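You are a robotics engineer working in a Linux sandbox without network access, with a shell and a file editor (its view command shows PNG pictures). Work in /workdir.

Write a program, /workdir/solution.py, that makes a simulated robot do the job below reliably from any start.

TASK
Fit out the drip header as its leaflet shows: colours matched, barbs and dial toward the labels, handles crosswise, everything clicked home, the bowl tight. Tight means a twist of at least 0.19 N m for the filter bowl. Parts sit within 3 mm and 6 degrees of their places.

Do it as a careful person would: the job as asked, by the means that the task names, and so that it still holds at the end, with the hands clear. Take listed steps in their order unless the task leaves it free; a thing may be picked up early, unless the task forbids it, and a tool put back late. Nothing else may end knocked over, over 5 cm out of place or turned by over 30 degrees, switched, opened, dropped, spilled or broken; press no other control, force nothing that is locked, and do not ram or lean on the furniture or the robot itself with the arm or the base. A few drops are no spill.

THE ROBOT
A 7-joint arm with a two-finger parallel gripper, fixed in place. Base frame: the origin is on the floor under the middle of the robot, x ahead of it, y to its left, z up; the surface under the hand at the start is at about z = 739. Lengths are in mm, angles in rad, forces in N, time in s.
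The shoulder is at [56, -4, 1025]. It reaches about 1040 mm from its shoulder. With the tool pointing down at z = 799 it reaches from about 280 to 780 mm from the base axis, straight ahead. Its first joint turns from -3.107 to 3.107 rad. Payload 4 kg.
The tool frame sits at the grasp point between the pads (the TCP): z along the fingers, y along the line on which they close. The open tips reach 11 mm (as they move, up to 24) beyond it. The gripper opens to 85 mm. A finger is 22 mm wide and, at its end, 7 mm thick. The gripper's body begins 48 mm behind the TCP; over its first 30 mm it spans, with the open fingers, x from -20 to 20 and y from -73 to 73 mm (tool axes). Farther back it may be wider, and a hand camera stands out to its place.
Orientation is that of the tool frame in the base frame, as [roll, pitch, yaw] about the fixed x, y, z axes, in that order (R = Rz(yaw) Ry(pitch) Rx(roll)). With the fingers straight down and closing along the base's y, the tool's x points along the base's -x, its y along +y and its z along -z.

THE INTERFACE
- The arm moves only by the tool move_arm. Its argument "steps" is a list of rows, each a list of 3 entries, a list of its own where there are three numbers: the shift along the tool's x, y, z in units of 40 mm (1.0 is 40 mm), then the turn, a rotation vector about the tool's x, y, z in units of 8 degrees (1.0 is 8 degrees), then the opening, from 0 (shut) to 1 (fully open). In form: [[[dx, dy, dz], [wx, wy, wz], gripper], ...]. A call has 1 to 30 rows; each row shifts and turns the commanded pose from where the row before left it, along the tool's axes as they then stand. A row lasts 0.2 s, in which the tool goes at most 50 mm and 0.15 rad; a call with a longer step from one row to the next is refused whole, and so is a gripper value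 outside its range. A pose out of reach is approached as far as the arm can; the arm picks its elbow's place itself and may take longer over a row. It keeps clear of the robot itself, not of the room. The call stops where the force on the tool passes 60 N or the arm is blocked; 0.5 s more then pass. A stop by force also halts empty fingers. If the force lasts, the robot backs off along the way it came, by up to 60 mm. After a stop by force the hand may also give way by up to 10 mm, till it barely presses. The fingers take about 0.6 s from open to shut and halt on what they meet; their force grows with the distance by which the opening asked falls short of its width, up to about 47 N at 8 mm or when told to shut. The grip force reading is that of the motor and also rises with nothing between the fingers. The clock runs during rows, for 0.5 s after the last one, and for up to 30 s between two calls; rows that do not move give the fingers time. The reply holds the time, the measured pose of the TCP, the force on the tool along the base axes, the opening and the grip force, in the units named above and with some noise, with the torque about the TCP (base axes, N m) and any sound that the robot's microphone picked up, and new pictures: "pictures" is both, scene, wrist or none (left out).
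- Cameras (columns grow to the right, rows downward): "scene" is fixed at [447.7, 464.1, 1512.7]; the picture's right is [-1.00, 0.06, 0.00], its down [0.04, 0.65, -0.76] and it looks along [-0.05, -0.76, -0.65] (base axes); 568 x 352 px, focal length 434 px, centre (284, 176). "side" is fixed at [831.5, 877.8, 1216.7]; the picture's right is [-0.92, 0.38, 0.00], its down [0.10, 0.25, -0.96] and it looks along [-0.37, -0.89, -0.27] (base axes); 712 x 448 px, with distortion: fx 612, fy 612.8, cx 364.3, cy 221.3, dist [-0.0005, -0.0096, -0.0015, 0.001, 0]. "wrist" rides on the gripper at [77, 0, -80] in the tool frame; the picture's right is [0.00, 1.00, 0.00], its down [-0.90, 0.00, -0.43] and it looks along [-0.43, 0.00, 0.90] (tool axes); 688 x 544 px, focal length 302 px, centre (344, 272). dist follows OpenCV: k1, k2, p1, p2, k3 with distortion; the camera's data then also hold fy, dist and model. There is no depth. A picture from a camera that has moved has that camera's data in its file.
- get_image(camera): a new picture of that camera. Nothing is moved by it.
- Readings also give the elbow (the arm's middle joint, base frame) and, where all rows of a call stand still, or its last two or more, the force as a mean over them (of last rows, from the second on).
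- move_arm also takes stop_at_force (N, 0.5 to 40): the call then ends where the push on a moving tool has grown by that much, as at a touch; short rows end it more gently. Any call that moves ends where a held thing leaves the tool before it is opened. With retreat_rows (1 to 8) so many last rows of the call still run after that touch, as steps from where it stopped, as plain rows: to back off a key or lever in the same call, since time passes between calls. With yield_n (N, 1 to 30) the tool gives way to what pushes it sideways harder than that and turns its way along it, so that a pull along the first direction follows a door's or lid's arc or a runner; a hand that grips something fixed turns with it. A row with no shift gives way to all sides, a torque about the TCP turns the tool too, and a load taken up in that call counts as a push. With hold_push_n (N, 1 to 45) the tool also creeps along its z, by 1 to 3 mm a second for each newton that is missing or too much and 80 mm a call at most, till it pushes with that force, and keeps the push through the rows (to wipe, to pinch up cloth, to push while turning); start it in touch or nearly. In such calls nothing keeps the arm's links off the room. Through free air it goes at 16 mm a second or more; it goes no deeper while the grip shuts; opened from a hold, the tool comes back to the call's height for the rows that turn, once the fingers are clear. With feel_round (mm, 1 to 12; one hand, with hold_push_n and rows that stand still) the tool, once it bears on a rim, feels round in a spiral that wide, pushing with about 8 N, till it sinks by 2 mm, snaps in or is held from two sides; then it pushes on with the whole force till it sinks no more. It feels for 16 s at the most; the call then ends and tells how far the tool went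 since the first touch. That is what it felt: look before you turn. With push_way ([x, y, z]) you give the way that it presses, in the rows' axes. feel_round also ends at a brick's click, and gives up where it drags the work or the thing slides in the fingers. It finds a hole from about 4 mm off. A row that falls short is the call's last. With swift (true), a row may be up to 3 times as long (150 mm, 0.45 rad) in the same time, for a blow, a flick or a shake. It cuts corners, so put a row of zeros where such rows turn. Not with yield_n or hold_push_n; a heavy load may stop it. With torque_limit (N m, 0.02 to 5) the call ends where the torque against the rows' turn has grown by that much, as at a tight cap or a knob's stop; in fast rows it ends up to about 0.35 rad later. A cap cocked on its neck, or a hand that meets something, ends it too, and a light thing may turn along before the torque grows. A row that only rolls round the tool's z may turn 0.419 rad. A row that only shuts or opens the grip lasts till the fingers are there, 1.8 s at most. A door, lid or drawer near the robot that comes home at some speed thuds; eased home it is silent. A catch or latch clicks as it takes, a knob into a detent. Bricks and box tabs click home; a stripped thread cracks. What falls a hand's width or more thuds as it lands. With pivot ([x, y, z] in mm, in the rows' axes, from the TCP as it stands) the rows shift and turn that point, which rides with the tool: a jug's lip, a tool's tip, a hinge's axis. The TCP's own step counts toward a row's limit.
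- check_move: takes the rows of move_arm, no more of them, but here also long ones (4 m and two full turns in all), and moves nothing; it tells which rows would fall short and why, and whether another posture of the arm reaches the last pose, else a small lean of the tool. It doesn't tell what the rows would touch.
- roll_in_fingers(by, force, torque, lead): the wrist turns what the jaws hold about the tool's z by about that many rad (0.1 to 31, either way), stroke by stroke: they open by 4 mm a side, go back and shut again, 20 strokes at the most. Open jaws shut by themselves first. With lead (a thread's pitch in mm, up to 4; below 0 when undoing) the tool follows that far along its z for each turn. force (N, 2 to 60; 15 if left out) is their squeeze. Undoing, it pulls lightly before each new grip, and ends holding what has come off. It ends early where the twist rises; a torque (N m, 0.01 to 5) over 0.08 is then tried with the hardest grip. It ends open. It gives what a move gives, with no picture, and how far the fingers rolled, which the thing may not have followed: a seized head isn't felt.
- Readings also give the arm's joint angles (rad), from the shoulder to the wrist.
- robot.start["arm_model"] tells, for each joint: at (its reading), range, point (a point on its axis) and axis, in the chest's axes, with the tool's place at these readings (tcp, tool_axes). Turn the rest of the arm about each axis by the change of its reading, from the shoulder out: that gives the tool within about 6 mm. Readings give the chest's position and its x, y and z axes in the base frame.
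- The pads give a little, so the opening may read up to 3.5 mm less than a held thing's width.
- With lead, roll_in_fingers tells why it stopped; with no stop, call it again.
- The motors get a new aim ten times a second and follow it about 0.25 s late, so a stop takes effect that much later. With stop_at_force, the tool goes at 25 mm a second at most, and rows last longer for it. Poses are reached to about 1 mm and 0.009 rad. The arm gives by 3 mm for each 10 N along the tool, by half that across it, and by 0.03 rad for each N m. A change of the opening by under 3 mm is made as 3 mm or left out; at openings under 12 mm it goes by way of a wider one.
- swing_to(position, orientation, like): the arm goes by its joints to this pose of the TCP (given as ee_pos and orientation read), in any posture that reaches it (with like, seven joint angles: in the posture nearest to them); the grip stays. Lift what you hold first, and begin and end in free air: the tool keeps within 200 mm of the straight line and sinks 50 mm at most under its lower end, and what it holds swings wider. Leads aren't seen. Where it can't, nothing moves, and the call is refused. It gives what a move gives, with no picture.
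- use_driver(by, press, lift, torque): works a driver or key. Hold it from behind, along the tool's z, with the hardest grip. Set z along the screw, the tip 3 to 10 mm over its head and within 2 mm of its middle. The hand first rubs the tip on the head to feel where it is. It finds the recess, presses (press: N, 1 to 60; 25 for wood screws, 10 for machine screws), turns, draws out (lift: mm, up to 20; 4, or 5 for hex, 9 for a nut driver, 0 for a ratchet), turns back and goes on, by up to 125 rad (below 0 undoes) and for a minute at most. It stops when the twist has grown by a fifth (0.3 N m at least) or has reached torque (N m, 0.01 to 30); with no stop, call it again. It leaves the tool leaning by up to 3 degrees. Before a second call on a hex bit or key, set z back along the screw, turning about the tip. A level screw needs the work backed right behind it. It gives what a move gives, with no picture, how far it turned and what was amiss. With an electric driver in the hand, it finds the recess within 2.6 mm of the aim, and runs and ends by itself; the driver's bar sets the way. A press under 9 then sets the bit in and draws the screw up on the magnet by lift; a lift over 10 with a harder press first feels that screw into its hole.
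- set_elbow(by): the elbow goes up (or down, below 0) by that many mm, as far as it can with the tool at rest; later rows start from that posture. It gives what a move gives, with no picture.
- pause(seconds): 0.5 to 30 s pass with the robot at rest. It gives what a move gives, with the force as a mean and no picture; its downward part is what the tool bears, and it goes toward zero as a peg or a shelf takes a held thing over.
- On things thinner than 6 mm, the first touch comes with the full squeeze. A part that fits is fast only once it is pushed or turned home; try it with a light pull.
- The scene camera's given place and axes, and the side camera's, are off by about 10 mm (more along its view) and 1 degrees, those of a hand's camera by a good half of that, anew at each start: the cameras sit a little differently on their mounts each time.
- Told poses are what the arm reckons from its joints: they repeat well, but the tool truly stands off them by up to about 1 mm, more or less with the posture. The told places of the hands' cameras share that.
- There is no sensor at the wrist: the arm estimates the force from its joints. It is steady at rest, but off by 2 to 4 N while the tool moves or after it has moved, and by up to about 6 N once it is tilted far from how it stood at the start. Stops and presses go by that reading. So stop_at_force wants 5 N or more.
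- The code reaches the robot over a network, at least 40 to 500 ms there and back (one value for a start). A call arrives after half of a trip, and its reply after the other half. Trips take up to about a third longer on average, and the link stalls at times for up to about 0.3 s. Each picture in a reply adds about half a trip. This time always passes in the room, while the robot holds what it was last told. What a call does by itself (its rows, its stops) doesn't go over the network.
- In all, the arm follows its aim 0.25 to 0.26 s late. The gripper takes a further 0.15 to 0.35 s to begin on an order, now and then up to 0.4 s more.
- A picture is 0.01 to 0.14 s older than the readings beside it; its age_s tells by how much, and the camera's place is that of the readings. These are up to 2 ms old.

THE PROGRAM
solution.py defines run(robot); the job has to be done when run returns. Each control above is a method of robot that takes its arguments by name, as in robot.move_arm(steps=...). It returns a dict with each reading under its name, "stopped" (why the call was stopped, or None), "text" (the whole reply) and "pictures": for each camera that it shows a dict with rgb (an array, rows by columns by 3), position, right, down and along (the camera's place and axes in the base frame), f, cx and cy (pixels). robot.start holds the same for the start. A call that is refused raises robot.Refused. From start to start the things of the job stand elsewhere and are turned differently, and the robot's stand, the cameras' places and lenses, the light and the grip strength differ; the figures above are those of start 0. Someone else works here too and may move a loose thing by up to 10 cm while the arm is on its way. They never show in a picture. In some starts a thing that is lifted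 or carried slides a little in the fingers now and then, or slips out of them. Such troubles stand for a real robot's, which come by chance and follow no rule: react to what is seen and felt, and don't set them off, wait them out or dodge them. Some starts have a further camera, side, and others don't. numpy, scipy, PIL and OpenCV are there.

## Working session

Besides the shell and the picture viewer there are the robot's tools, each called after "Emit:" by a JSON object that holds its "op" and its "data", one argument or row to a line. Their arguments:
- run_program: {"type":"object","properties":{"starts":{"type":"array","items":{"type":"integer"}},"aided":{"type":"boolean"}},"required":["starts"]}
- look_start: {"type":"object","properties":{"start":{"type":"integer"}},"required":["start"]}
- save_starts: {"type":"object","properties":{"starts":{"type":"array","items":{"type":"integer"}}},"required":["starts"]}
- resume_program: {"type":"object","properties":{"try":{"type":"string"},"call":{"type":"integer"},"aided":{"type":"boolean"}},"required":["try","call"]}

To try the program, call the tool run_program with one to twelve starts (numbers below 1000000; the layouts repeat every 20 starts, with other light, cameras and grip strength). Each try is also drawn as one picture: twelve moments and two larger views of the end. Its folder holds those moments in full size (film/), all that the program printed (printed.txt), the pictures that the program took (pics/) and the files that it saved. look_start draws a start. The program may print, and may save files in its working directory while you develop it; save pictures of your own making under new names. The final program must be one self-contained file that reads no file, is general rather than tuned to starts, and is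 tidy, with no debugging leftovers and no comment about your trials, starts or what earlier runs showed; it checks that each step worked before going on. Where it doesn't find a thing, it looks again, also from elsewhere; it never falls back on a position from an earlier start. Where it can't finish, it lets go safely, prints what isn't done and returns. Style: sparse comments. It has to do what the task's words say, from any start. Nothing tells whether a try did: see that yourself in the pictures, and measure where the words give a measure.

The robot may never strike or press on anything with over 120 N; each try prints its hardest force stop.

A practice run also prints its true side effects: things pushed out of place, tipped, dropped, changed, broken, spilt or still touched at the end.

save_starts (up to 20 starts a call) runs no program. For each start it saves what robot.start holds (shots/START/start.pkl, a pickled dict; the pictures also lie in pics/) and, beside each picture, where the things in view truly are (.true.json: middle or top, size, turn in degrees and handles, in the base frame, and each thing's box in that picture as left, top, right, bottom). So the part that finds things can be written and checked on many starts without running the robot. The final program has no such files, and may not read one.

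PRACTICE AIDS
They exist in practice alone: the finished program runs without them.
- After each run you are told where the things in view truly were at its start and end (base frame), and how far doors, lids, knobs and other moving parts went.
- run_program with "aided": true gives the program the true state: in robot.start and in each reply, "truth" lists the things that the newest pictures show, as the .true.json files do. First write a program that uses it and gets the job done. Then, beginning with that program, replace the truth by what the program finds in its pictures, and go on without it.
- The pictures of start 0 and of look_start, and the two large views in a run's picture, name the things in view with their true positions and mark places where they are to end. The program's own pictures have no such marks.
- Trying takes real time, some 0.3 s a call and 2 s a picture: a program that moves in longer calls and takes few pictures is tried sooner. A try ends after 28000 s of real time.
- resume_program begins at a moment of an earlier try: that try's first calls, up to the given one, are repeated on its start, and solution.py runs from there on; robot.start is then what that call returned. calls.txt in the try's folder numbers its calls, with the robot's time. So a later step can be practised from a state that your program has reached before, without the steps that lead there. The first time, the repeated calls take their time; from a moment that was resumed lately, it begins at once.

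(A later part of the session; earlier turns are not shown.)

View /tmp/g0.png

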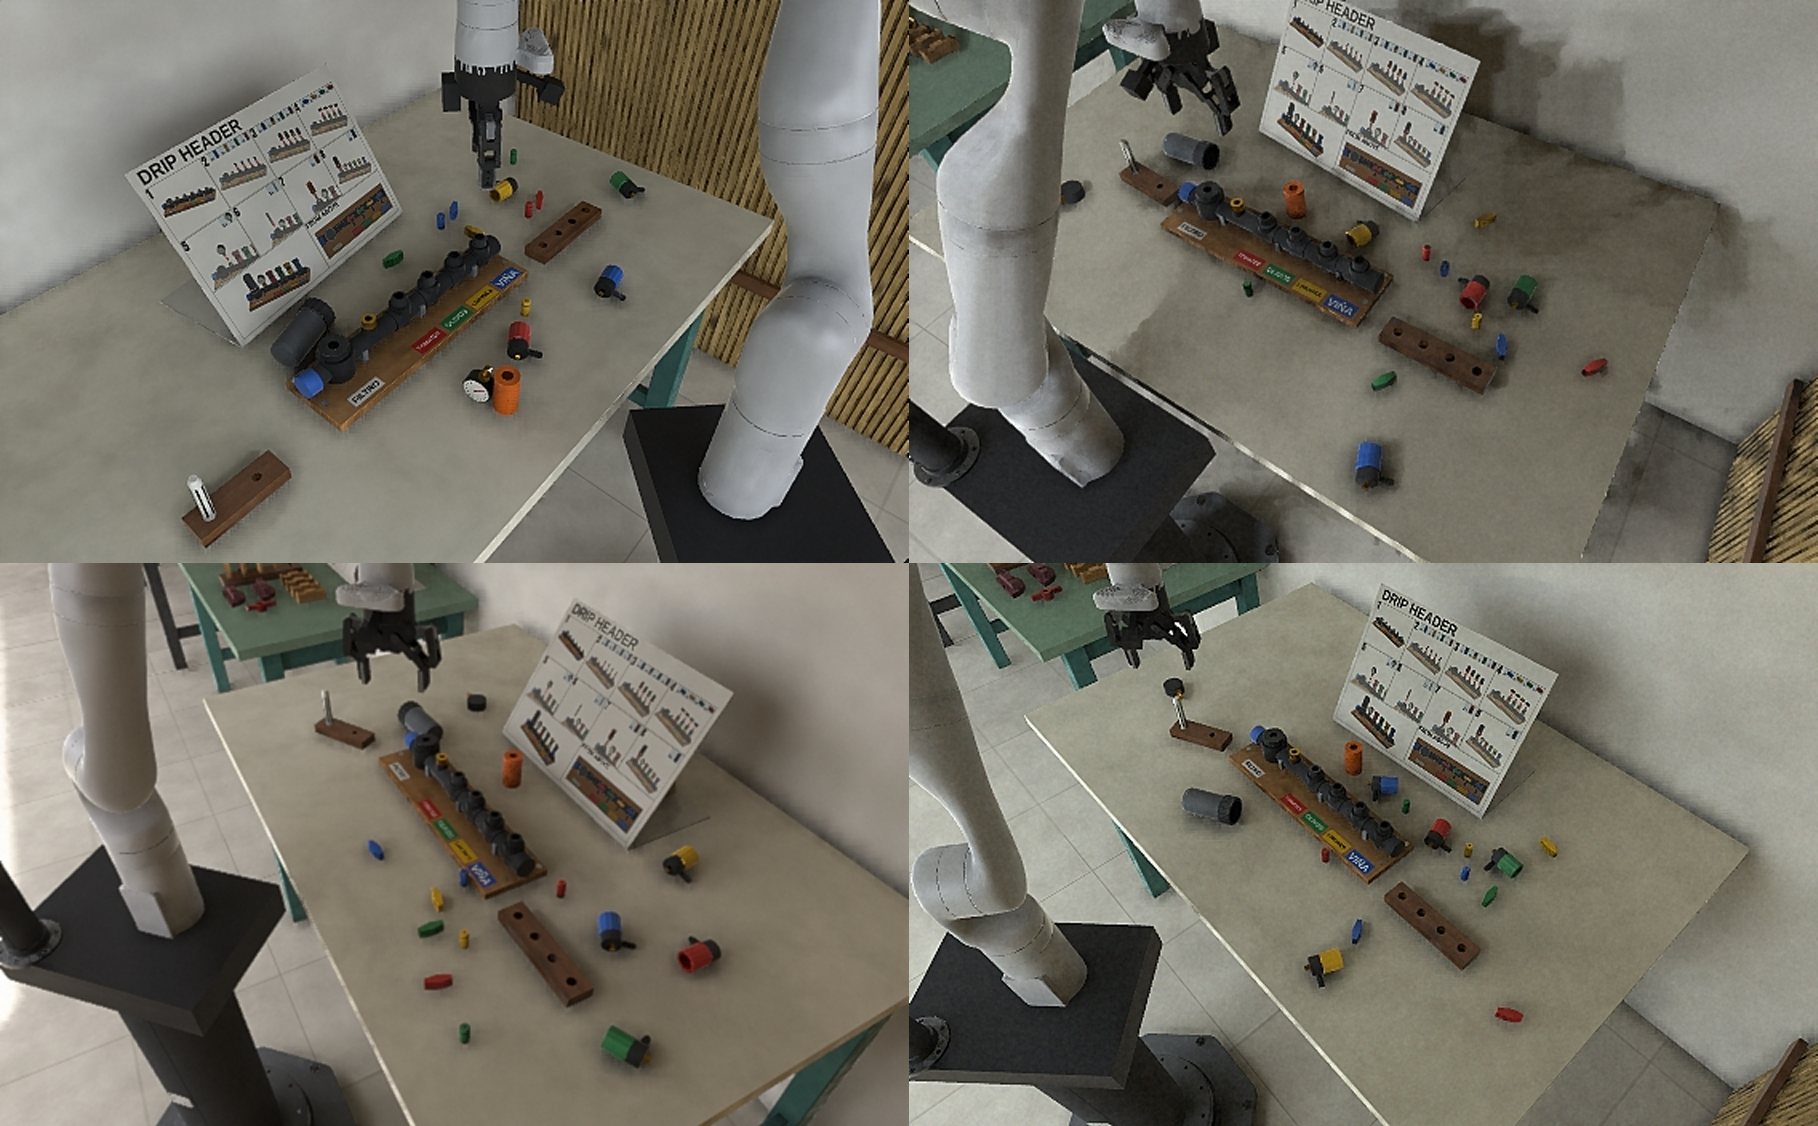

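View /tmp/g1.png

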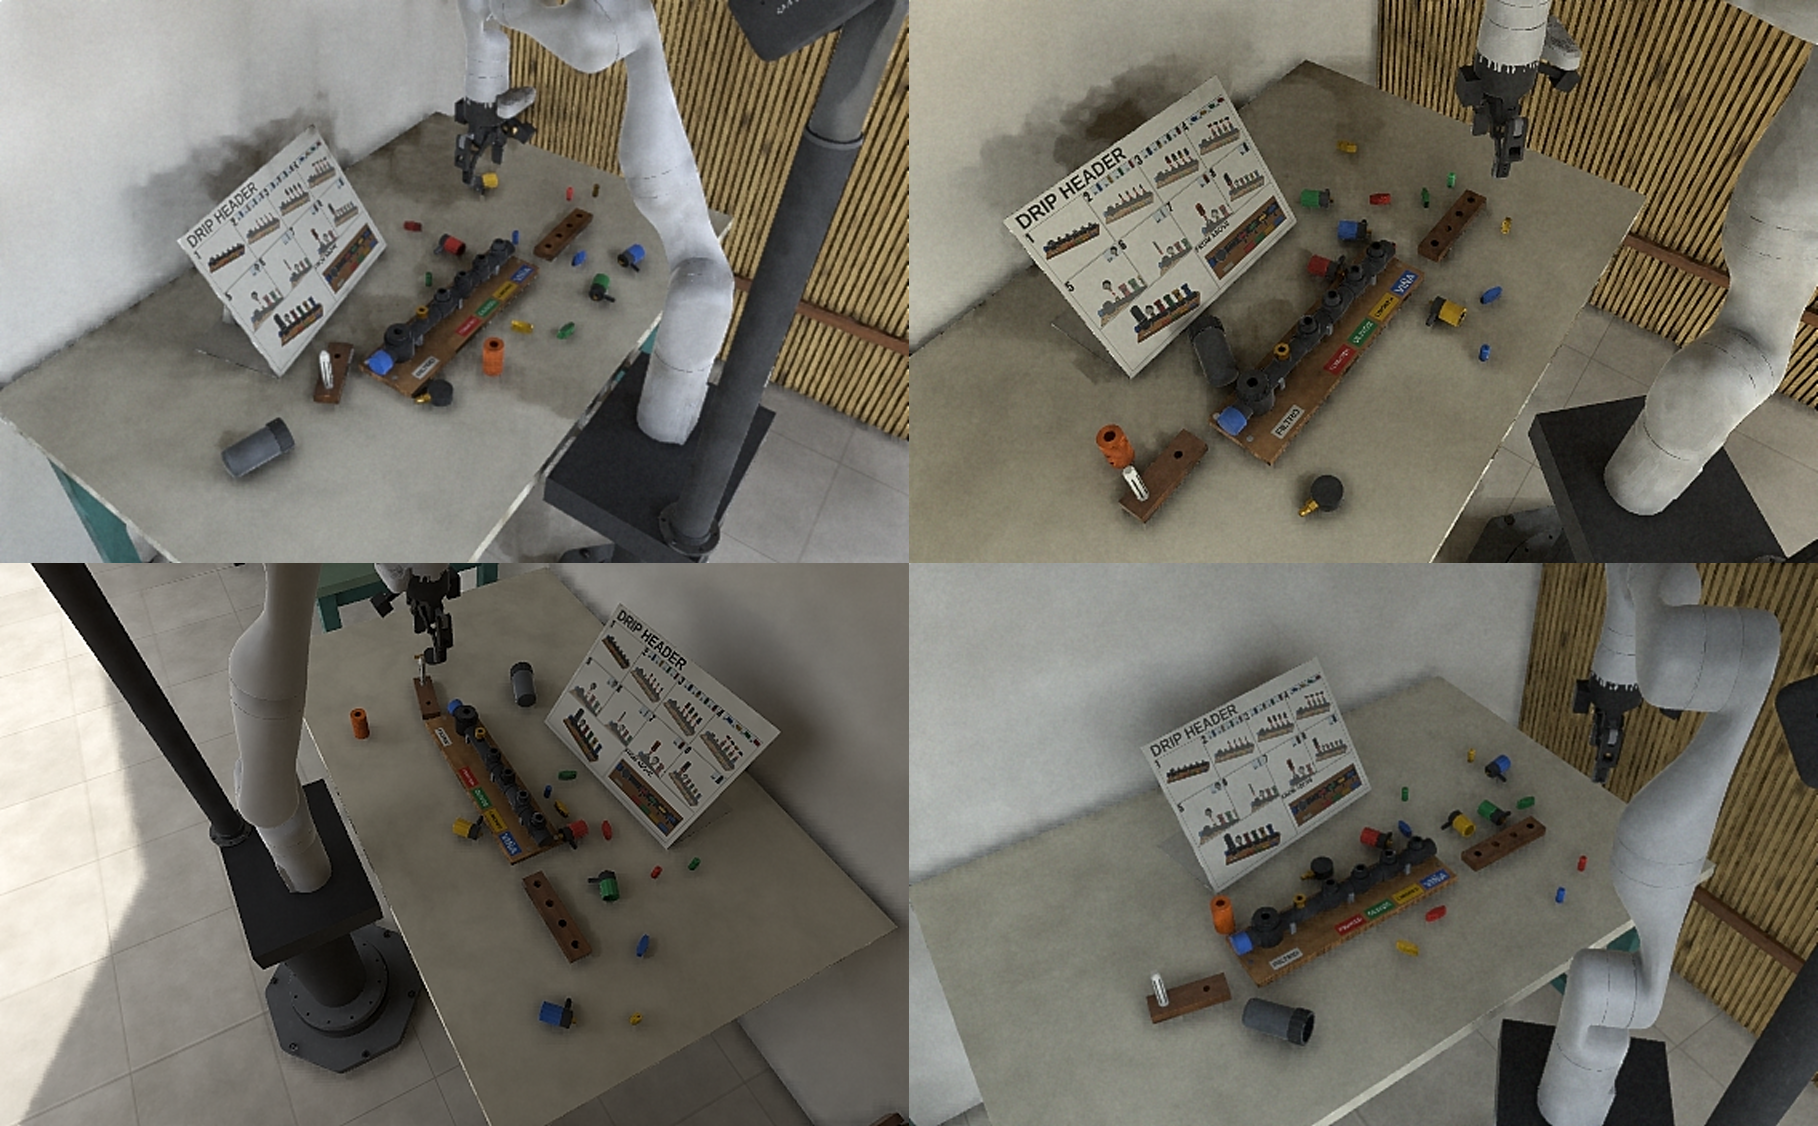

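View /tmp/g2.png

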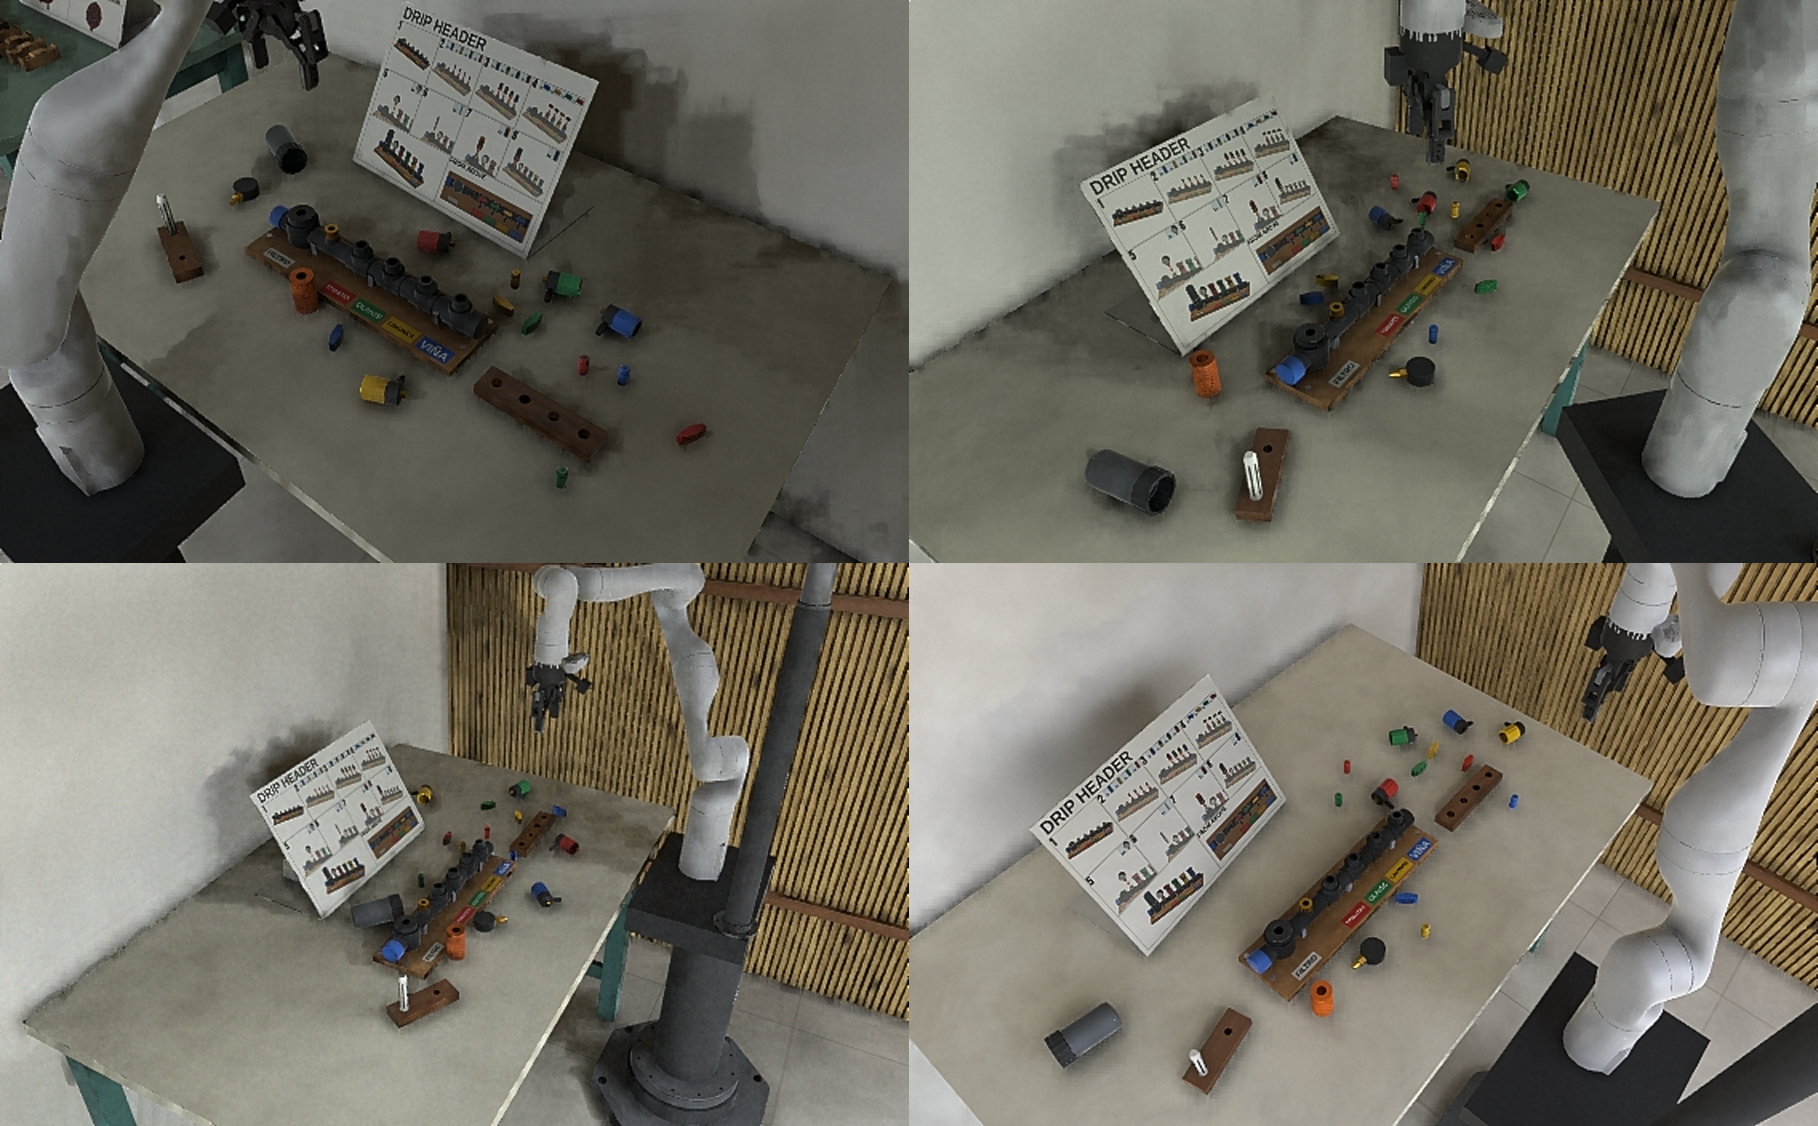

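View /tmp/g3.png

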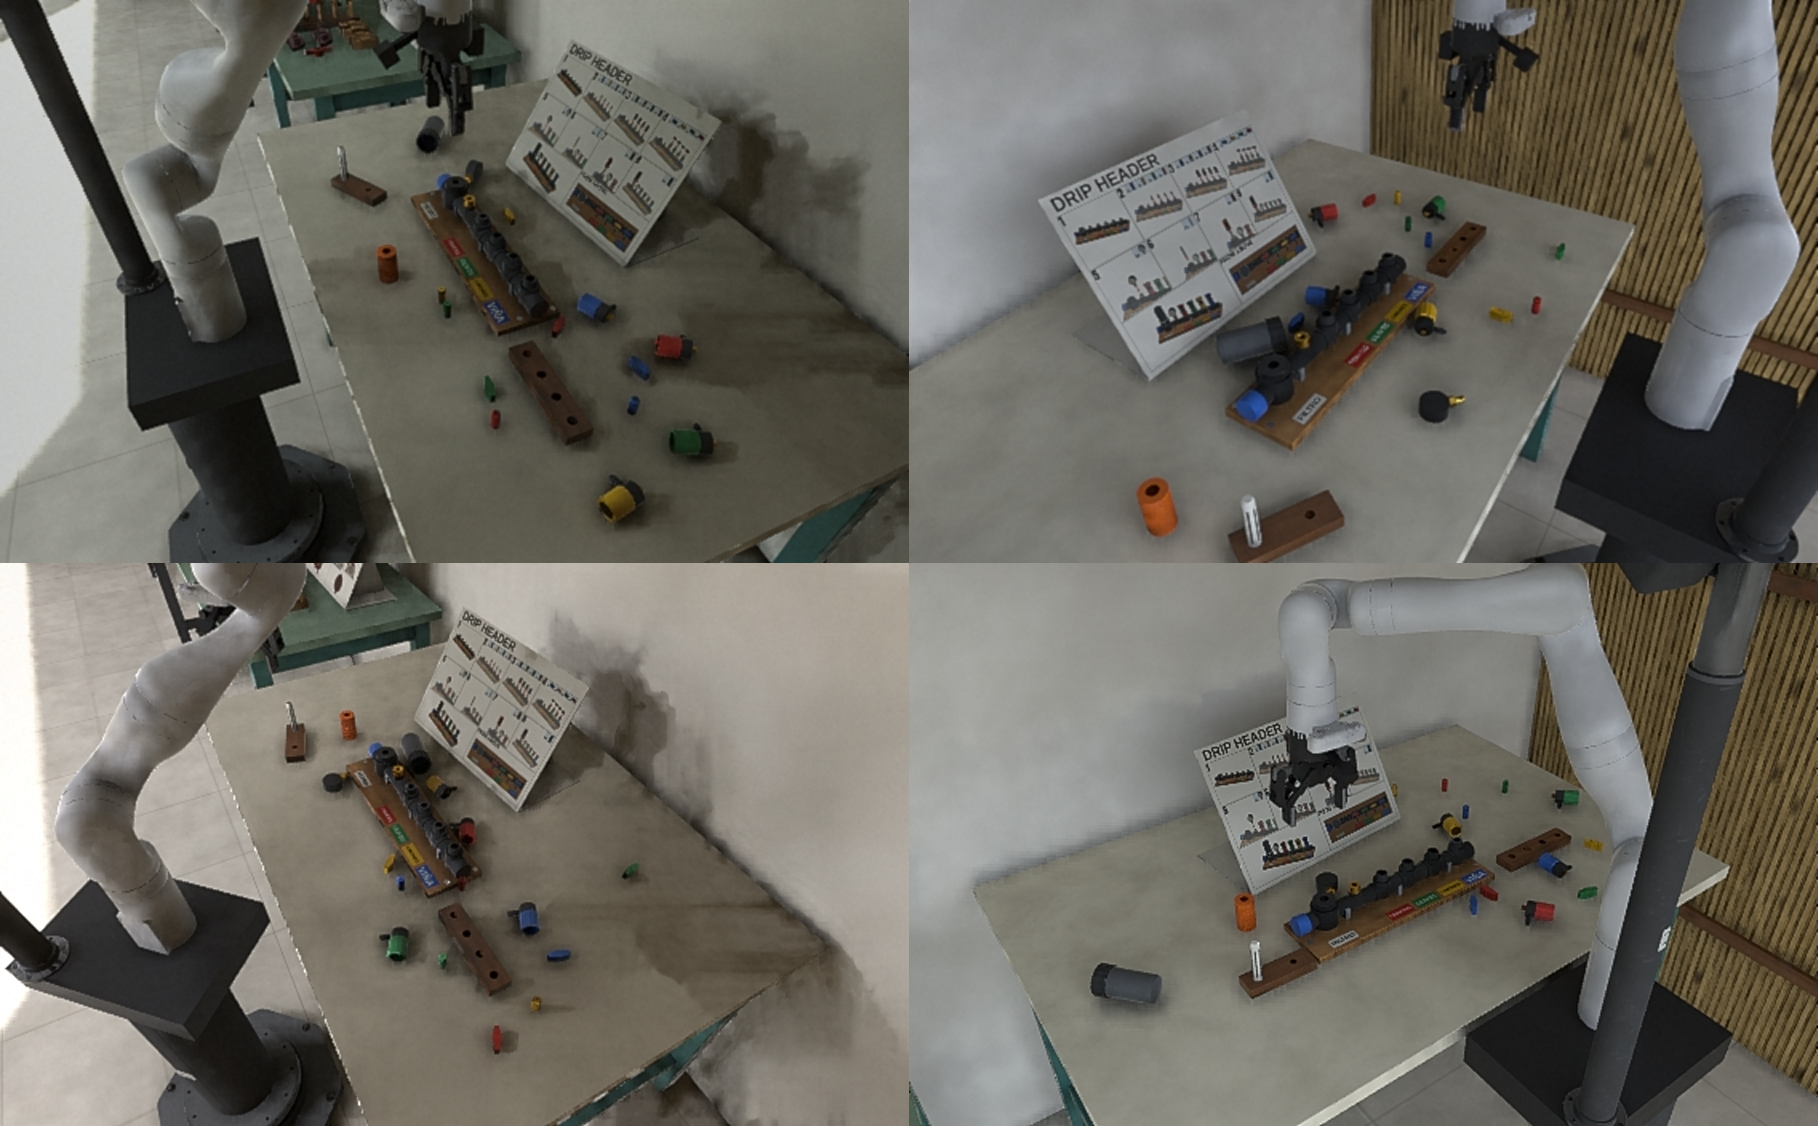

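View /tmp/g4.png

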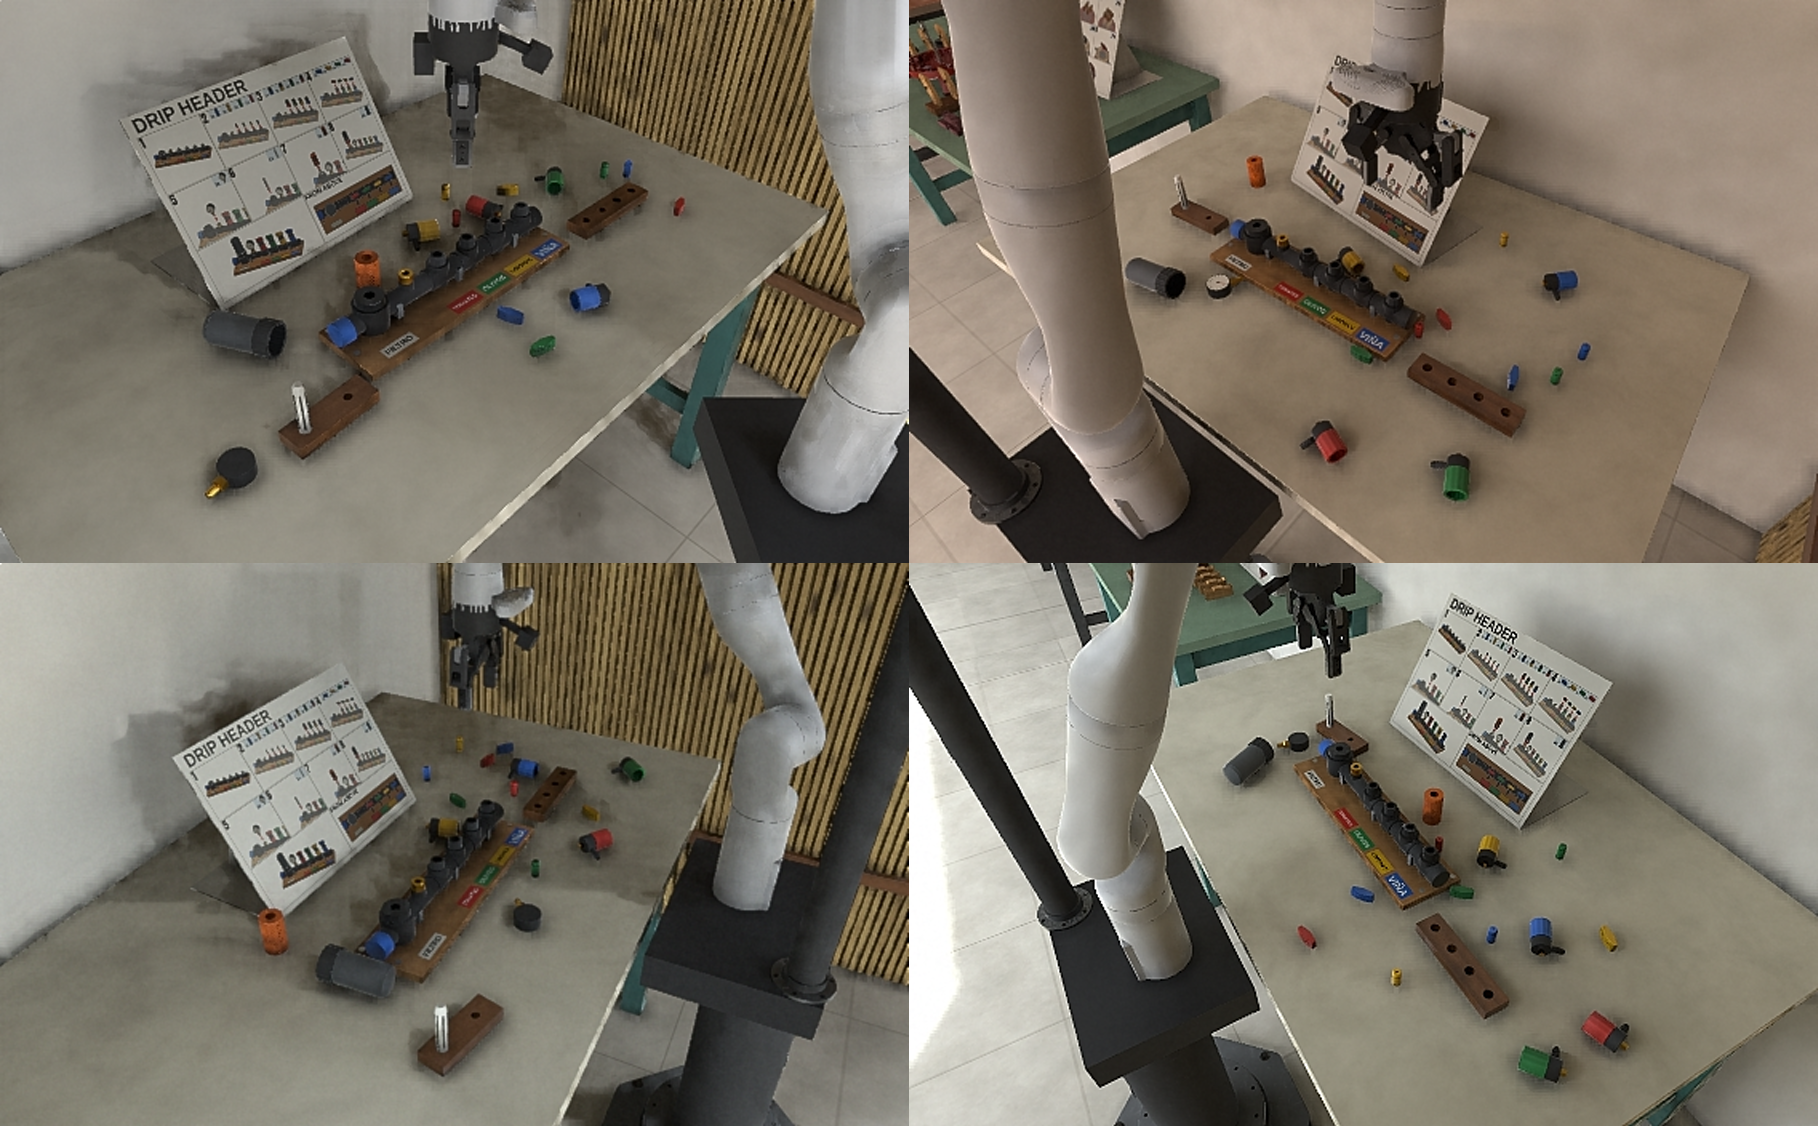

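```bash
mkdir -p /workdir/dev && cd /workdir && cat > dev/u.py <<'E'
import json, numpy as np, cv2, pickle
np.set_printoptions(precision=2, suppress=True, linewidth=170)
class C:
    def __init__(s, p):
        if isinstance(p,str):
            d=json.load(open(p.replace('.png','.json'))); s.rgb=cv2.imread(p)[...,::-1].copy()
        else: d=p; s.rgb=p['rgb']
        s.d=d; s.t=np.array(d['position'],float); s.R=np.array([d['right'],d['down'],d['along']],float).T; s.f=d['f']; s.c=np.array([d['cx'],d['cy']])
    def proj(s,P):
        q=(np.asarray(P,float)-s.t)@s.R; return q[...,:2]/q[...,2:]*s.f+s.c
    def ray(s,uv):
        uv=np.asarray(uv,float); v=np.concatenate([(uv-s.c)/s.f,np.ones(uv.shape[:-1]+(1,))],-1)@s.R.T; return v/np.linalg.norm(v,axis=-1,keepdims=True)
    def onz(s,uv,z):
        r=s.ray(uv); return s.t+r*((z-s.t[2])/r[...,2:])
def tri(obs):
    A=np.zeros((3,3));b=np.zeros(3)
    for c,uv in obs:
        r=c.ray(uv);M=np.eye(3)-np.outer(r,r);A+=M;b+=M@c.t
    return np.linalg.solve(A,b)
E
cat > /tmp/d.py <<'E'
import sys; sys.path.insert(0,'/workdir/dev')
from u import *
w=C('shots/0/pics/000_wrist.png');s=C('shots/0/pics/000_scene.png');d=C('shots/0/pics/000_side.png')
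print('leaf bot', w.onz([[124,283],[362,411]],741), s.onz([[151,215],[251,133]],741))
print('leaf top', tri([(s,[78.5,109]),(d,[104,170])]), tri([(s,[203,40]),(d,[208,136])]))
for n,a,b in (('blue',(433,396),(899,443)),('yel',(535,483),(851,479)),('gr',(623,560),(803,514)),('red',(703,627),(748,554)),('gauge',(774,689),(691,597)),('filt',(842,746),(624,647))):
    print(n,tri([(w,np.array(a)/2),(s,np.array(b)/3)]))
E
python3 /tmp/d.py
```

```text
leaf bot [[ 475.99 -627.99  741.  ]
 [ 731.53 -288.78  741.  ]] [[ 727.42 -306.46  741.  ]
 [ 478.08 -643.1   741.  ]]
leaf top [ 848.52 -389.67  998.94] [ 599.08 -718.33 1011.12]
blue [ 344.21 -444.3   824.96]
yel [ 389.53 -401.44  820.79]
gr [ 432.98 -357.47  821.52]
red [ 478.48 -313.11  819.18]
gauge [ 523.52 -268.19  818.22]
filt [ 572.08 -220.08  815.99]
```

```bash
cd /workdir && cat > solution.py <<'E'
import numpy as np, time, os, sys
from scipy.spatial.transform import Rotation as Rot
np.set_printoptions(precision=2, suppress=True, linewidth=170)
CAMP=np.array([77.,0,-80]); CAMR=np.array([[0,1,0],[-0.9021,0,-0.4314],[-0.4314,0,0.9021]]).T
class A:
    def __init__(s,r): s.r=r; s.up(r.start); s.g=1.0
    def up(s,o):
        s.o=o; s.p=np.array(o['ee_pos']); s.R=Rot.from_euler('xyz',o['orientation']).as_matrix()
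    def go(s,p,R,pics='none',**k):
        rv=Rot.from_matrix(s.R.T@R).as_rotvec(); n=int(max(np.linalg.norm(p-s.p)/40,np.linalg.norm(rv)/0.13))+1
        rows=[];Rc=s.R
        for i in range(n):
            rows.append([list(Rc.T@(p-s.p)/n/40),list(np.degrees(rv)/n/8),s.g]); Rc=Rc@Rot.from_rotvec(rv/n).as_matrix()
        while rows:
            t=time.time()
            o=s.r.move_arm(steps=rows[:30],pictures=pics if len(rows)<=30 else 'none',**k); rows=rows[30:]; s.up(o)
        print('go',p,'err',s.p-p,np.degrees(Rot.from_matrix(R.T@s.R).as_rotvec()),o['stopped'],o['time'],round(time.time()-t,2),o['joint angles'])
    def look(s,tgt,d,az,el,shift=0):
        al=np.array([np.cos(az)*np.cos(el),np.sin(az)*np.cos(el),-np.sin(el)]); ri=np.array([-np.sin(az),np.cos(az),0]); dn=np.cross(al,ri)
        Rc=np.array([ri,dn,al]).T; R=Rc@CAMR.T; U,_,V=np.linalg.svd(R); R=U@V
        c=np.array(tgt)-al*d+dn*shift; p=c-R@CAMP
        s.go(p,R); o=s.r.get_image(camera='wrist'); return o
def run(robot):
    print(os.getcwd(), os.listdir('.'), os.path.exists('/workdir/dev/u.py'), sys.version, os.cpu_count())
    print([m for m in dir(robot) if not m.startswith('_')])
    print(robot.start.keys()); print(robot.start.get('truth'))
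    a=A(robot); r=np.radians
    bl=np.array([730,-297,741.]);br=np.array([477,-637,741.]);tl=np.array([848,-390,1003.])
    az=r(-36.6)
    P=lambda u,v: bl+(br-bl)*u+(tl-bl)*v
    o=a.look(P(.5,.5),300,az,r(35),60); print(o.keys(), o['text'])
    for u,v in ((.15,.75),(.38,.75),(.62,.75),(.85,.75),(.85,.45),(.62,.45),(.38,.45),(.15,.45)):
        a.look(P(u,v),160,az,r(35),35)
    for u,v in ((.25,.18),(.75,.18)):
        a.look(P(u,v),190,az,r(45),35)
    a.go(np.array([400,-350,950.]),a.R)
    for t in ([367,-423,815],[455,-335,815],[548,-244,815]):
        a.look(t,170,r(-45),r(75),30)
    for t in ([548,-244,815],[455,-335,815],[367,-423,815]):
        a.look(t,190,r(-45),r(40),30)
    print(robot.check_move(steps=[[[0,0,1],[0,0,0],1.0]]))
    print(robot.pause(seconds=1))
E
```

```text
(no output)
```

Emit:
{"op": "run_program", "data": {
  "starts": [0],
  "aided": true
}}

```text
start 0: the program ran to its end; ended at 40 s after 37 calls; force stops 0; side effects: none; picture: runs/002_start0/film.png
truly, at the start (base frame, mm): filter disc pack middle [336.0, -152.0, 771.0], turned -140.0 degrees; red flow cartridge middle [237.0, -597.0, 755.0], turned 155.0 degrees; green flow cartridge middle [241.0, -787.0, 755.0], turned 57.0 degrees; yellow flow cartridge middle [282.0, -332.0, 755.0], turned -163.0 degrees; blue flow cartridge middle [405.0, -573.0, 755.0], turned -20.0 degrees; filter spine middle [717.0, 3.0, 791.0], turned -135.0 degrees; filter bowl middle [632.0, -289.0, 766.0], turned 62.0 degrees; pressure gauge middle [369.0, -170.0, 773.0], turned -34.0 degrees; red line tap middle [294.0, -254.0, 753.0], turned 168.0 degrees; red tap handle middle [210.0, -639.0, 747.0], turned -101.0 degrees; green line tap middle [26.0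, -664.0, 753.0], turned -163.0 degrees; green tap handle middle [494.0, -480.0, 747.0], turned 39.0 degrees; yellow line tap middle [280.0, -679.0, 753.0], turned -49.0 degrees; yellow tap handle middle [345.0, -543.0, 747.0], turned 140.0 degrees; blue line tap middle [129.0, -375.0, 753.0], turned 146.0 degrees; blue tap handle middle [378.0, -617.0, 747.0], turned -102.0 degrees
truly, at the end (base frame, mm): filter disc pack middle [336.0, -152.0, 771.0], turned -140.0 degrees; red flow cartridge middle [237.0, -597.0, 755.0], turned 155.0 degrees; green flow cartridge middle [241.0, -787.0, 755.0], turned 57.0 degrees; yellow flow cartridge middle [282.0, -332.0, 755.0], turned -163.0 degrees; blue flow cartridge middle [405.0, -573.0, 755.0], turned -20.0 degrees; filter spine middle [717.0, 3.0, 791.0], turned -135.0 degrees; filter bowl middle [632.0, -289.0, 766.0], turned 62.0 degrees; pressure gauge middle [369.0, -170.0, 773.0], turned -34.0 degrees; red line tap middle [294.0, -254.0, 753.0], turned 168.0 degrees; red tap handle middle [210.0, -639.0, 747.0], turned -101.0 degrees; green line tap middle [26.0, -664.0, 753.0], turned -163.0 degrees; green tap handle middle [494.0, -480.0, 747.0], turned 39.0 degrees; yellow line tap middle [280.0, -679.0, 753.0], turned -49.0 degrees; yellow tap handle middle [345.0, -543.0, 747.0], turned 140.0 degrees; blue line tap middle [129.0, -375.0, 753.0], turned 146.0 degrees; blue tap handle middle [378.0, -617.0, 747.0], turned -102.0 degrees
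, -41.0, 1265.1], 'chest position': [0.0, 0.1, 1024.7], 'chest axes': [[1.0, 0.0, 0.0], [0.0, 1.0, 0.0], [0.0, 0.0, 1.0]], 'truth': [{'name': 'filter disc pack', 'centre': [336.0, -152.0, 771.0], 'size': [36.0, 36.0, 64.0], 'yaw': -140.0, 'tilt': 0, 'foot_top_z': [739.0, 803.0]}, {'name': 'red flow cartridge', 'centre': [237.0, -597.0, 755.0], 'size': [14.0, 14.0, 32.0], 'yaw': 155.0, 'tilt': 0, 'foot_top_z': [739.0, 771.0]}, {'name': 'green flow cartridge', 'centre': [241.0, -787.0, 755.0], 'size': [14.0, 14.0, 32.0], 'yaw': 57.0, 'tilt': 0, 'foot_top_z': [739.0, 771.0]}, {'name': 'yellow flow cartridge', 'centre': [282.0, -332.0, 755.0], 'size': [14.0, 14.0, 32.0], 'yaw': -163.0, 'tilt': 0, 'foot_top_z': [739.0, 771.0]}, {'name': 'blue flow cartridge', 'centre': [405.0, -573.0, 755.0], 'size': [14.0, 14.0, 32.0], 'yaw': -20.0, 'tilt': 0, 'foot_top_z': [739.0, 771.0]}, {'name': 'filter spine', 'centre': [717.0, 3.0, 791.0], 'size': [15.0, 15.0, 92.0], 'yaw': -135.0, 'tilt': 0, 'foot_top_z': [745.0, 837.0]}, {'name': 'filter bowl', 'centre': [632.0, -289.0, 766.0], 'size': [56.0, 56.0, 107.0], 'yaw': 62.0, 'tilt': 92, 'foot_top_z': [736.0, 796.0]}, {'name': 'pressure gauge', 'centre': [369.0, -170.0, 773.0], 'size': [45.0, 22.0, 70.0], 'yaw': -34.0, 'tilt': 165, 'foot_top_z': [733.0, 812.0]}, {'name': 'red line tap', 'centre': [294.0, -254.0, 753.0], 'size': [34.0, 55.0, 61.0], 'yaw': 168.0, 'tilt': 90, 'foot_top_z': [729.0, 776.0]}, {'name': 'red tap handle', 'centre': [210.0, -639.0, 747.0], 'size': [40.0, 16.0, 17.0], 'yaw': -101.0, 'tilt': 0, 'foot_top_z': [739.0, 756.0]}, {'name': 'green line tap', 'centre': [26.0, -664.0, 753.0], 'size': [34.0, 55.0, 61.0], 'yaw': -163.0, 'tilt': 90, 'foot_top_z': [729.0, 776.0]}, {'name': 'green tap handle', 'centre': [494.0, -480.0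, 747.0], 'size': [40.0, 16.0, 17.0], 'yaw': 39.0, 'tilt': 0, 'foot_top_z': [739.0, 756.0]}, {'name': 'yellow line tap', 'centre': [280.0, -679.0, 753.0], 'size': [34.0, 55.0, 61.0], 'yaw': -49.0, 'tilt': 90, 'foot_top_z': [729.0, 776.0]}, {'name': 'yellow tap handle', 'centre': [345.0, -543.0, 747.0], 'size': [40.0, 16.0, 17.0], 'yaw': 140.0, 'tilt': 0, 'foot_top_z': [739.0, 756.0]}, {'name': 'blue line tap', 'centre': [129.0, -375.0, 753.0], 'size': [34.0, 55.0, 61.0], 'yaw': 146.0, 'tilt': 90, 'foot_top_z': [729.0, 776.0]}, {'name': 'blue tap handle', 'centre': [378.0, -617.0, 747.0], 'size': [40.0, 16.0, 17.0], 'yaw': -102.0, 'tilt': 0, 'foot_top_z': [739.0, 756.0]}], 'pictures': {}}
```

```bash
cd /workdir && ls runs runs/002_start0 runs/002_start0/pics && cut -c1-420 runs/002_start0/printed.txt | head -60; head -8 runs/002_start0/calls.txt | cut -c1-200
```

```text
runs:
002_start0

runs/002_start0:
calls.txt
film
film.png
pics
printed.txt
solution.py

runs/002_start0/pics:
000_scene.json
000_scene.png
000_side.json
000_side.png
000_wrist.json
000_wrist.png
002_wrist.json
002_wrist.png
005_wrist.json
005_wrist.png
007_wrist.json
007_wrist.png
009_wrist.json
009_wrist.png
012_wrist.json
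012_wrist.png
014_wrist.json
014_wrist.png
016_wrist.json
016_wrist.png
019_wrist.json
019_wrist.png
021_wrist.json
021_wrist.png
023_wrist.json
023_wrist.png
026_wrist.json
026_wrist.png
029_wrist.json
029_wrist.png
032_wrist.json
032_wrist.png
034_wrist.json
034_wrist.png
037_wrist.json
037_wrist.png
039_wrist.json
039_wrist.png
041_wrist.json
041_wrist.png
/workdir/runs/002_start0 ['.link', 'solution.py', 'printed.txt', 'pics'] True 3.13.15 (main, Aug  5 2026, 12:25:43) [GCC 15.3.0] 2
['Refused', 'start']
dict_keys(['stopped', 'text', 'time', 'ee_pos', 'orientation', 'wrist_force', 'ft_torque', 'finger_gap', 'grasp_force', 'joint angles', 'elbow', 'chest position', 'chest axes', 'truth', 'pictures', 'arm_model'])
[{'name': 'filter disc pack', 'centre': [336.0, -152.0, 771.0], 'size': [36.0, 36.0, 64.0], 'yaw': -140.0, 'tilt': 0, 'foot_top_z': [739.0, 803.0]}, {'name': 'red flow cartridge', 'centre': [237.0, -597.0, 755.0], 'size': [14.0, 14.0, 32.0], 'yaw': 155.0, 'tilt': 0, 'foot_top_z': [739.0, 771.0]}, {'name': 'green flow cartridge', 'centre': [241.0, -787.0, 755.0], 'size': [14.0, 14.0, 32.0], 'yaw': 57.0, 'tilt': 0, 'fo
go [ 578.24 -450.93 1061.4 ] err [ 0.16 -0.17  0.1 ] [-0.16  0.05  0.09] None 2.0 3.42 [-0.667, 0.564, 0.138, 1.166, -0.173, 0.911, -2.946]
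dict_keys(['stopped', 'text', 'taken', 'truth', 'pictures']) taken
go [ 776.85 -415.   1026.12] err [-1.35  2.   -0.52] [ 0.15 -0.58 -0.6 ] None 5.9 8.64 [-0.305, 1.19, 1.714, 0.375, -1.59, 1.454, -3.065]
go [ 718.66 -493.2  1026.12] err [ 0.04 -1.4   0.38] [0.07 0.34 0.29] None 7.6 4.31 [-0.468, 1.161, 1.555, 0.349, -1.508, 1.45, -2.955]
go [ 657.94 -574.8  1026.12] err [ 0.86  0.6  -0.32] [-0.27 -0.07  0.09] None 9.9 5.7 [-0.665, 1.161, 1.473, 0.251, -1.518, 1.45, -2.868]
go [ 599.75 -653.   1026.12] err [30.55 44.7  -1.22] [ 0.13 -0.18  0.19] None 12.3 5.69 [-0.826, 1.178, 1.518, 0.035, -1.613, 1.457, -2.937]
go [ 564.35 -625.1   947.52] err [ 0.65 -0.6   0.18] [ 0.2  -0.07  0.19] None 14.4 5.14 [-0.59, 1.215, 1.471, 0.785, -1.595, 1.37, -2.395]
go [ 622.54 -546.9   947.52] err [-0.74  0.4   0.38] [-0.06 -0.07 -0.26] None 16.6 5.43 [-0.374, 1.208, 1.525, 0.941, -1.58, 1.351, -2.433]
go [ 683.26 -465.3   947.52] err [-1.06 -0.3  -0.12] [-0.04 -0.07  0.09] None 18.2 3.87 [-0.188, 1.216, 1.564, 0.991, -1.545, 1.321, -2.566]
go [ 741.45 -387.1   947.52] err [ 0.95 -0.1  -0.52] [-0.04  0.05  0.09] None 19.8 3.75 [-0.054, 1.237, 1.593, 0.939, -1.506, 1.307, -2.751]
go [ 679.67 -392.56  897.45] err [0.53 0.56 1.15] [-0.17  0.13  0.1 ] None 22.0 4.05 [-0.101, 1.258, 1.557, 0.997, -1.456, 1.429, -2.665]
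go [ 553.17 -562.56  897.45] err [ 0.33 -0.14  0.25] [-0.1   0.08 -0.23] None 24.0 3.79 [-0.48, 1.248, 1.491, 0.895, -1.499, 1.461, -2.396]
go [ 400. -350.  950.] err [0.3 0.6 0.1] [ 0.4  -0.23  0.16] None 26.4 4.63 [0.068, 1.004, 1.803, 1.909, -1.29, 1.471, -1.854]
go [ 399.54 -455.54  894.22] err [ 0.56 -0.06 -0.92] [-0.06  0.44 -0.16] None 28.1 2.94 [-0.463, 1.204, 1.466, 1.011, -1.08, 1.827, -2.428]
go [ 487.54 -367.54  894.22] err [-0.14 -0.16  0.78] [ 0.45 -0.25 -0.1 ] None 29.7 3.7 [-0.239, 1.197, 1.477, 1.054, -1.101, 1.827, -2.613]
go [ 580.54 -276.54  894.22] err [-1.34 -1.16  1.28] [-0.35 -0.25  0.18] None 32.1 5.18 [-0.105, 1.213, 1.452, 0.92, -1.176, 1.873, -2.897]
go [ 531.69 -227.69  919.14] err [ 0.91 -0.01 -0.94] [-0.25  0.26 -0.09] None 34.9 6.18 [0.503, 1.121, 1.754, 1.906, -1.358, 1.255, -2.435]
go [ 438.69 -318.69  919.14] err [-0.69  0.89  0.76] [-0.06 -0.14  0.06] None 36.5 4.21 [0.253, 1.014, 1.733, 2.033, -1.384, 1.241, -2.051]
go [ 350.69 -406.69  919.14] err [ 0.61 -0.01 -0.04] [-0.01 -0.14  0.06] None 38.2 2.4 [-0.087, 0.946, 1.649, 2.011, -1.398, 1.274, -1.759]
{'stopped': None, 'text': 'every row is in reach', 'every row is in reach': '', 'truth': [{'name': 'filter disc pack', 'centre': [336.0, -152.0, 771.0], 'size': [36.0, 36.0, 64.0], 'yaw': -140.0, 'tilt': 0, 'foot_top_z': [739.0, 803.0]}, {'name': 'red flow cartridge', 'centre': [237.0, -597.0, 755.0], 'size': [14.0, 14.0, 32.0], 'yaw': 155.0, 'tilt': 0, 'foot_top_z': [739.0, 771.0]}, {'name': 'green flow cartridge', 
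{'stopped': None, 'text': 'time: 40.2\nee_pos: [351.2, -406.8, 919.4]\norientation: [-3.138, 0.429, 2.354]\nwrist_force: [2.0, -2.0, 1.4]\nmean force: [2.03, -1.93, 1.43]\nft_torque: [0.28, 0.41, -0.09]\nfinger_gap: 85.0\ngrasp_force: 0.0\njoint angles: [-0.084, 0.948, 1.653, 2.011, -1.398, 1.272, -1.763]\nelbow: [403.2, -41.0, 1265.1]\nchest position: [0.0, 0.1, 1024.7]\nchest axes: [[1.0, 0.0, 0.0], [0.0, 1.0, 0.0]
1 2.0 s move_arm
2 2.2 s get_image
3 5.9 s move_arm
4 6.0 s get_image
5 7.6 s move_arm
6 7.7 s get_image
7 9.9 s move_arm
8 10.0 s get_image
```

```bash
cd /workdir && cat > dev/mont.py <<'E'
import sys,cv2,numpy as np
# mont.py out cols scale crop(x0,y0,x1,y1|-) gamma files...
out,cols,sc,crop,g=sys.argv[1],int(sys.argv[2]),float(sys.argv[3]),sys.argv[4],float(sys.argv[5])
ims=[]
for f in sys.argv[6:]:
    cr=crop
    if ':' in f: f,cr=f.split(':')
    im=cv2.imread(f)
    if cr!='-':
        x0,y0,x1,y1=map(int,cr.split(',')); im=im[y0:y1,x0:x1]
    im=(255*(im/255.)**g).astype(np.uint8)
    im=cv2.resize(im,None,fx=sc,fy=sc,interpolation=cv2.INTER_CUBIC if sc>1 else cv2.INTER_AREA)
    cv2.putText(im,f.split('/')[-1][:14],(4,14),0,0.5,(0,255,255),1)
    ims.append(im)
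H=max(i.shape[0] for i in ims);W=max(i.shape[1] for i in ims)
ims=[cv2.copyMakeBorder(i,0,H-i.shape[0],0,W-i.shape[1],0) for i in ims]
while len(ims)%cols: ims.append(ims[0]*0)
cv2.imwrite(out,np.vstack([np.hstack(ims[i:i+cols]) for i in range(0,len(ims),cols)]))
E
P=runs/002_start0/pics; python3 dev/mont.py /tmp/m.png 2 1.35 0,0,688,400 0.8 $P/007_wrist.png $P/012_wrist.png $P/016_wrist.png $P/021_wrist.png $P/023_wrist.png $P/026_wrist.png
```

```text
(no output)
```

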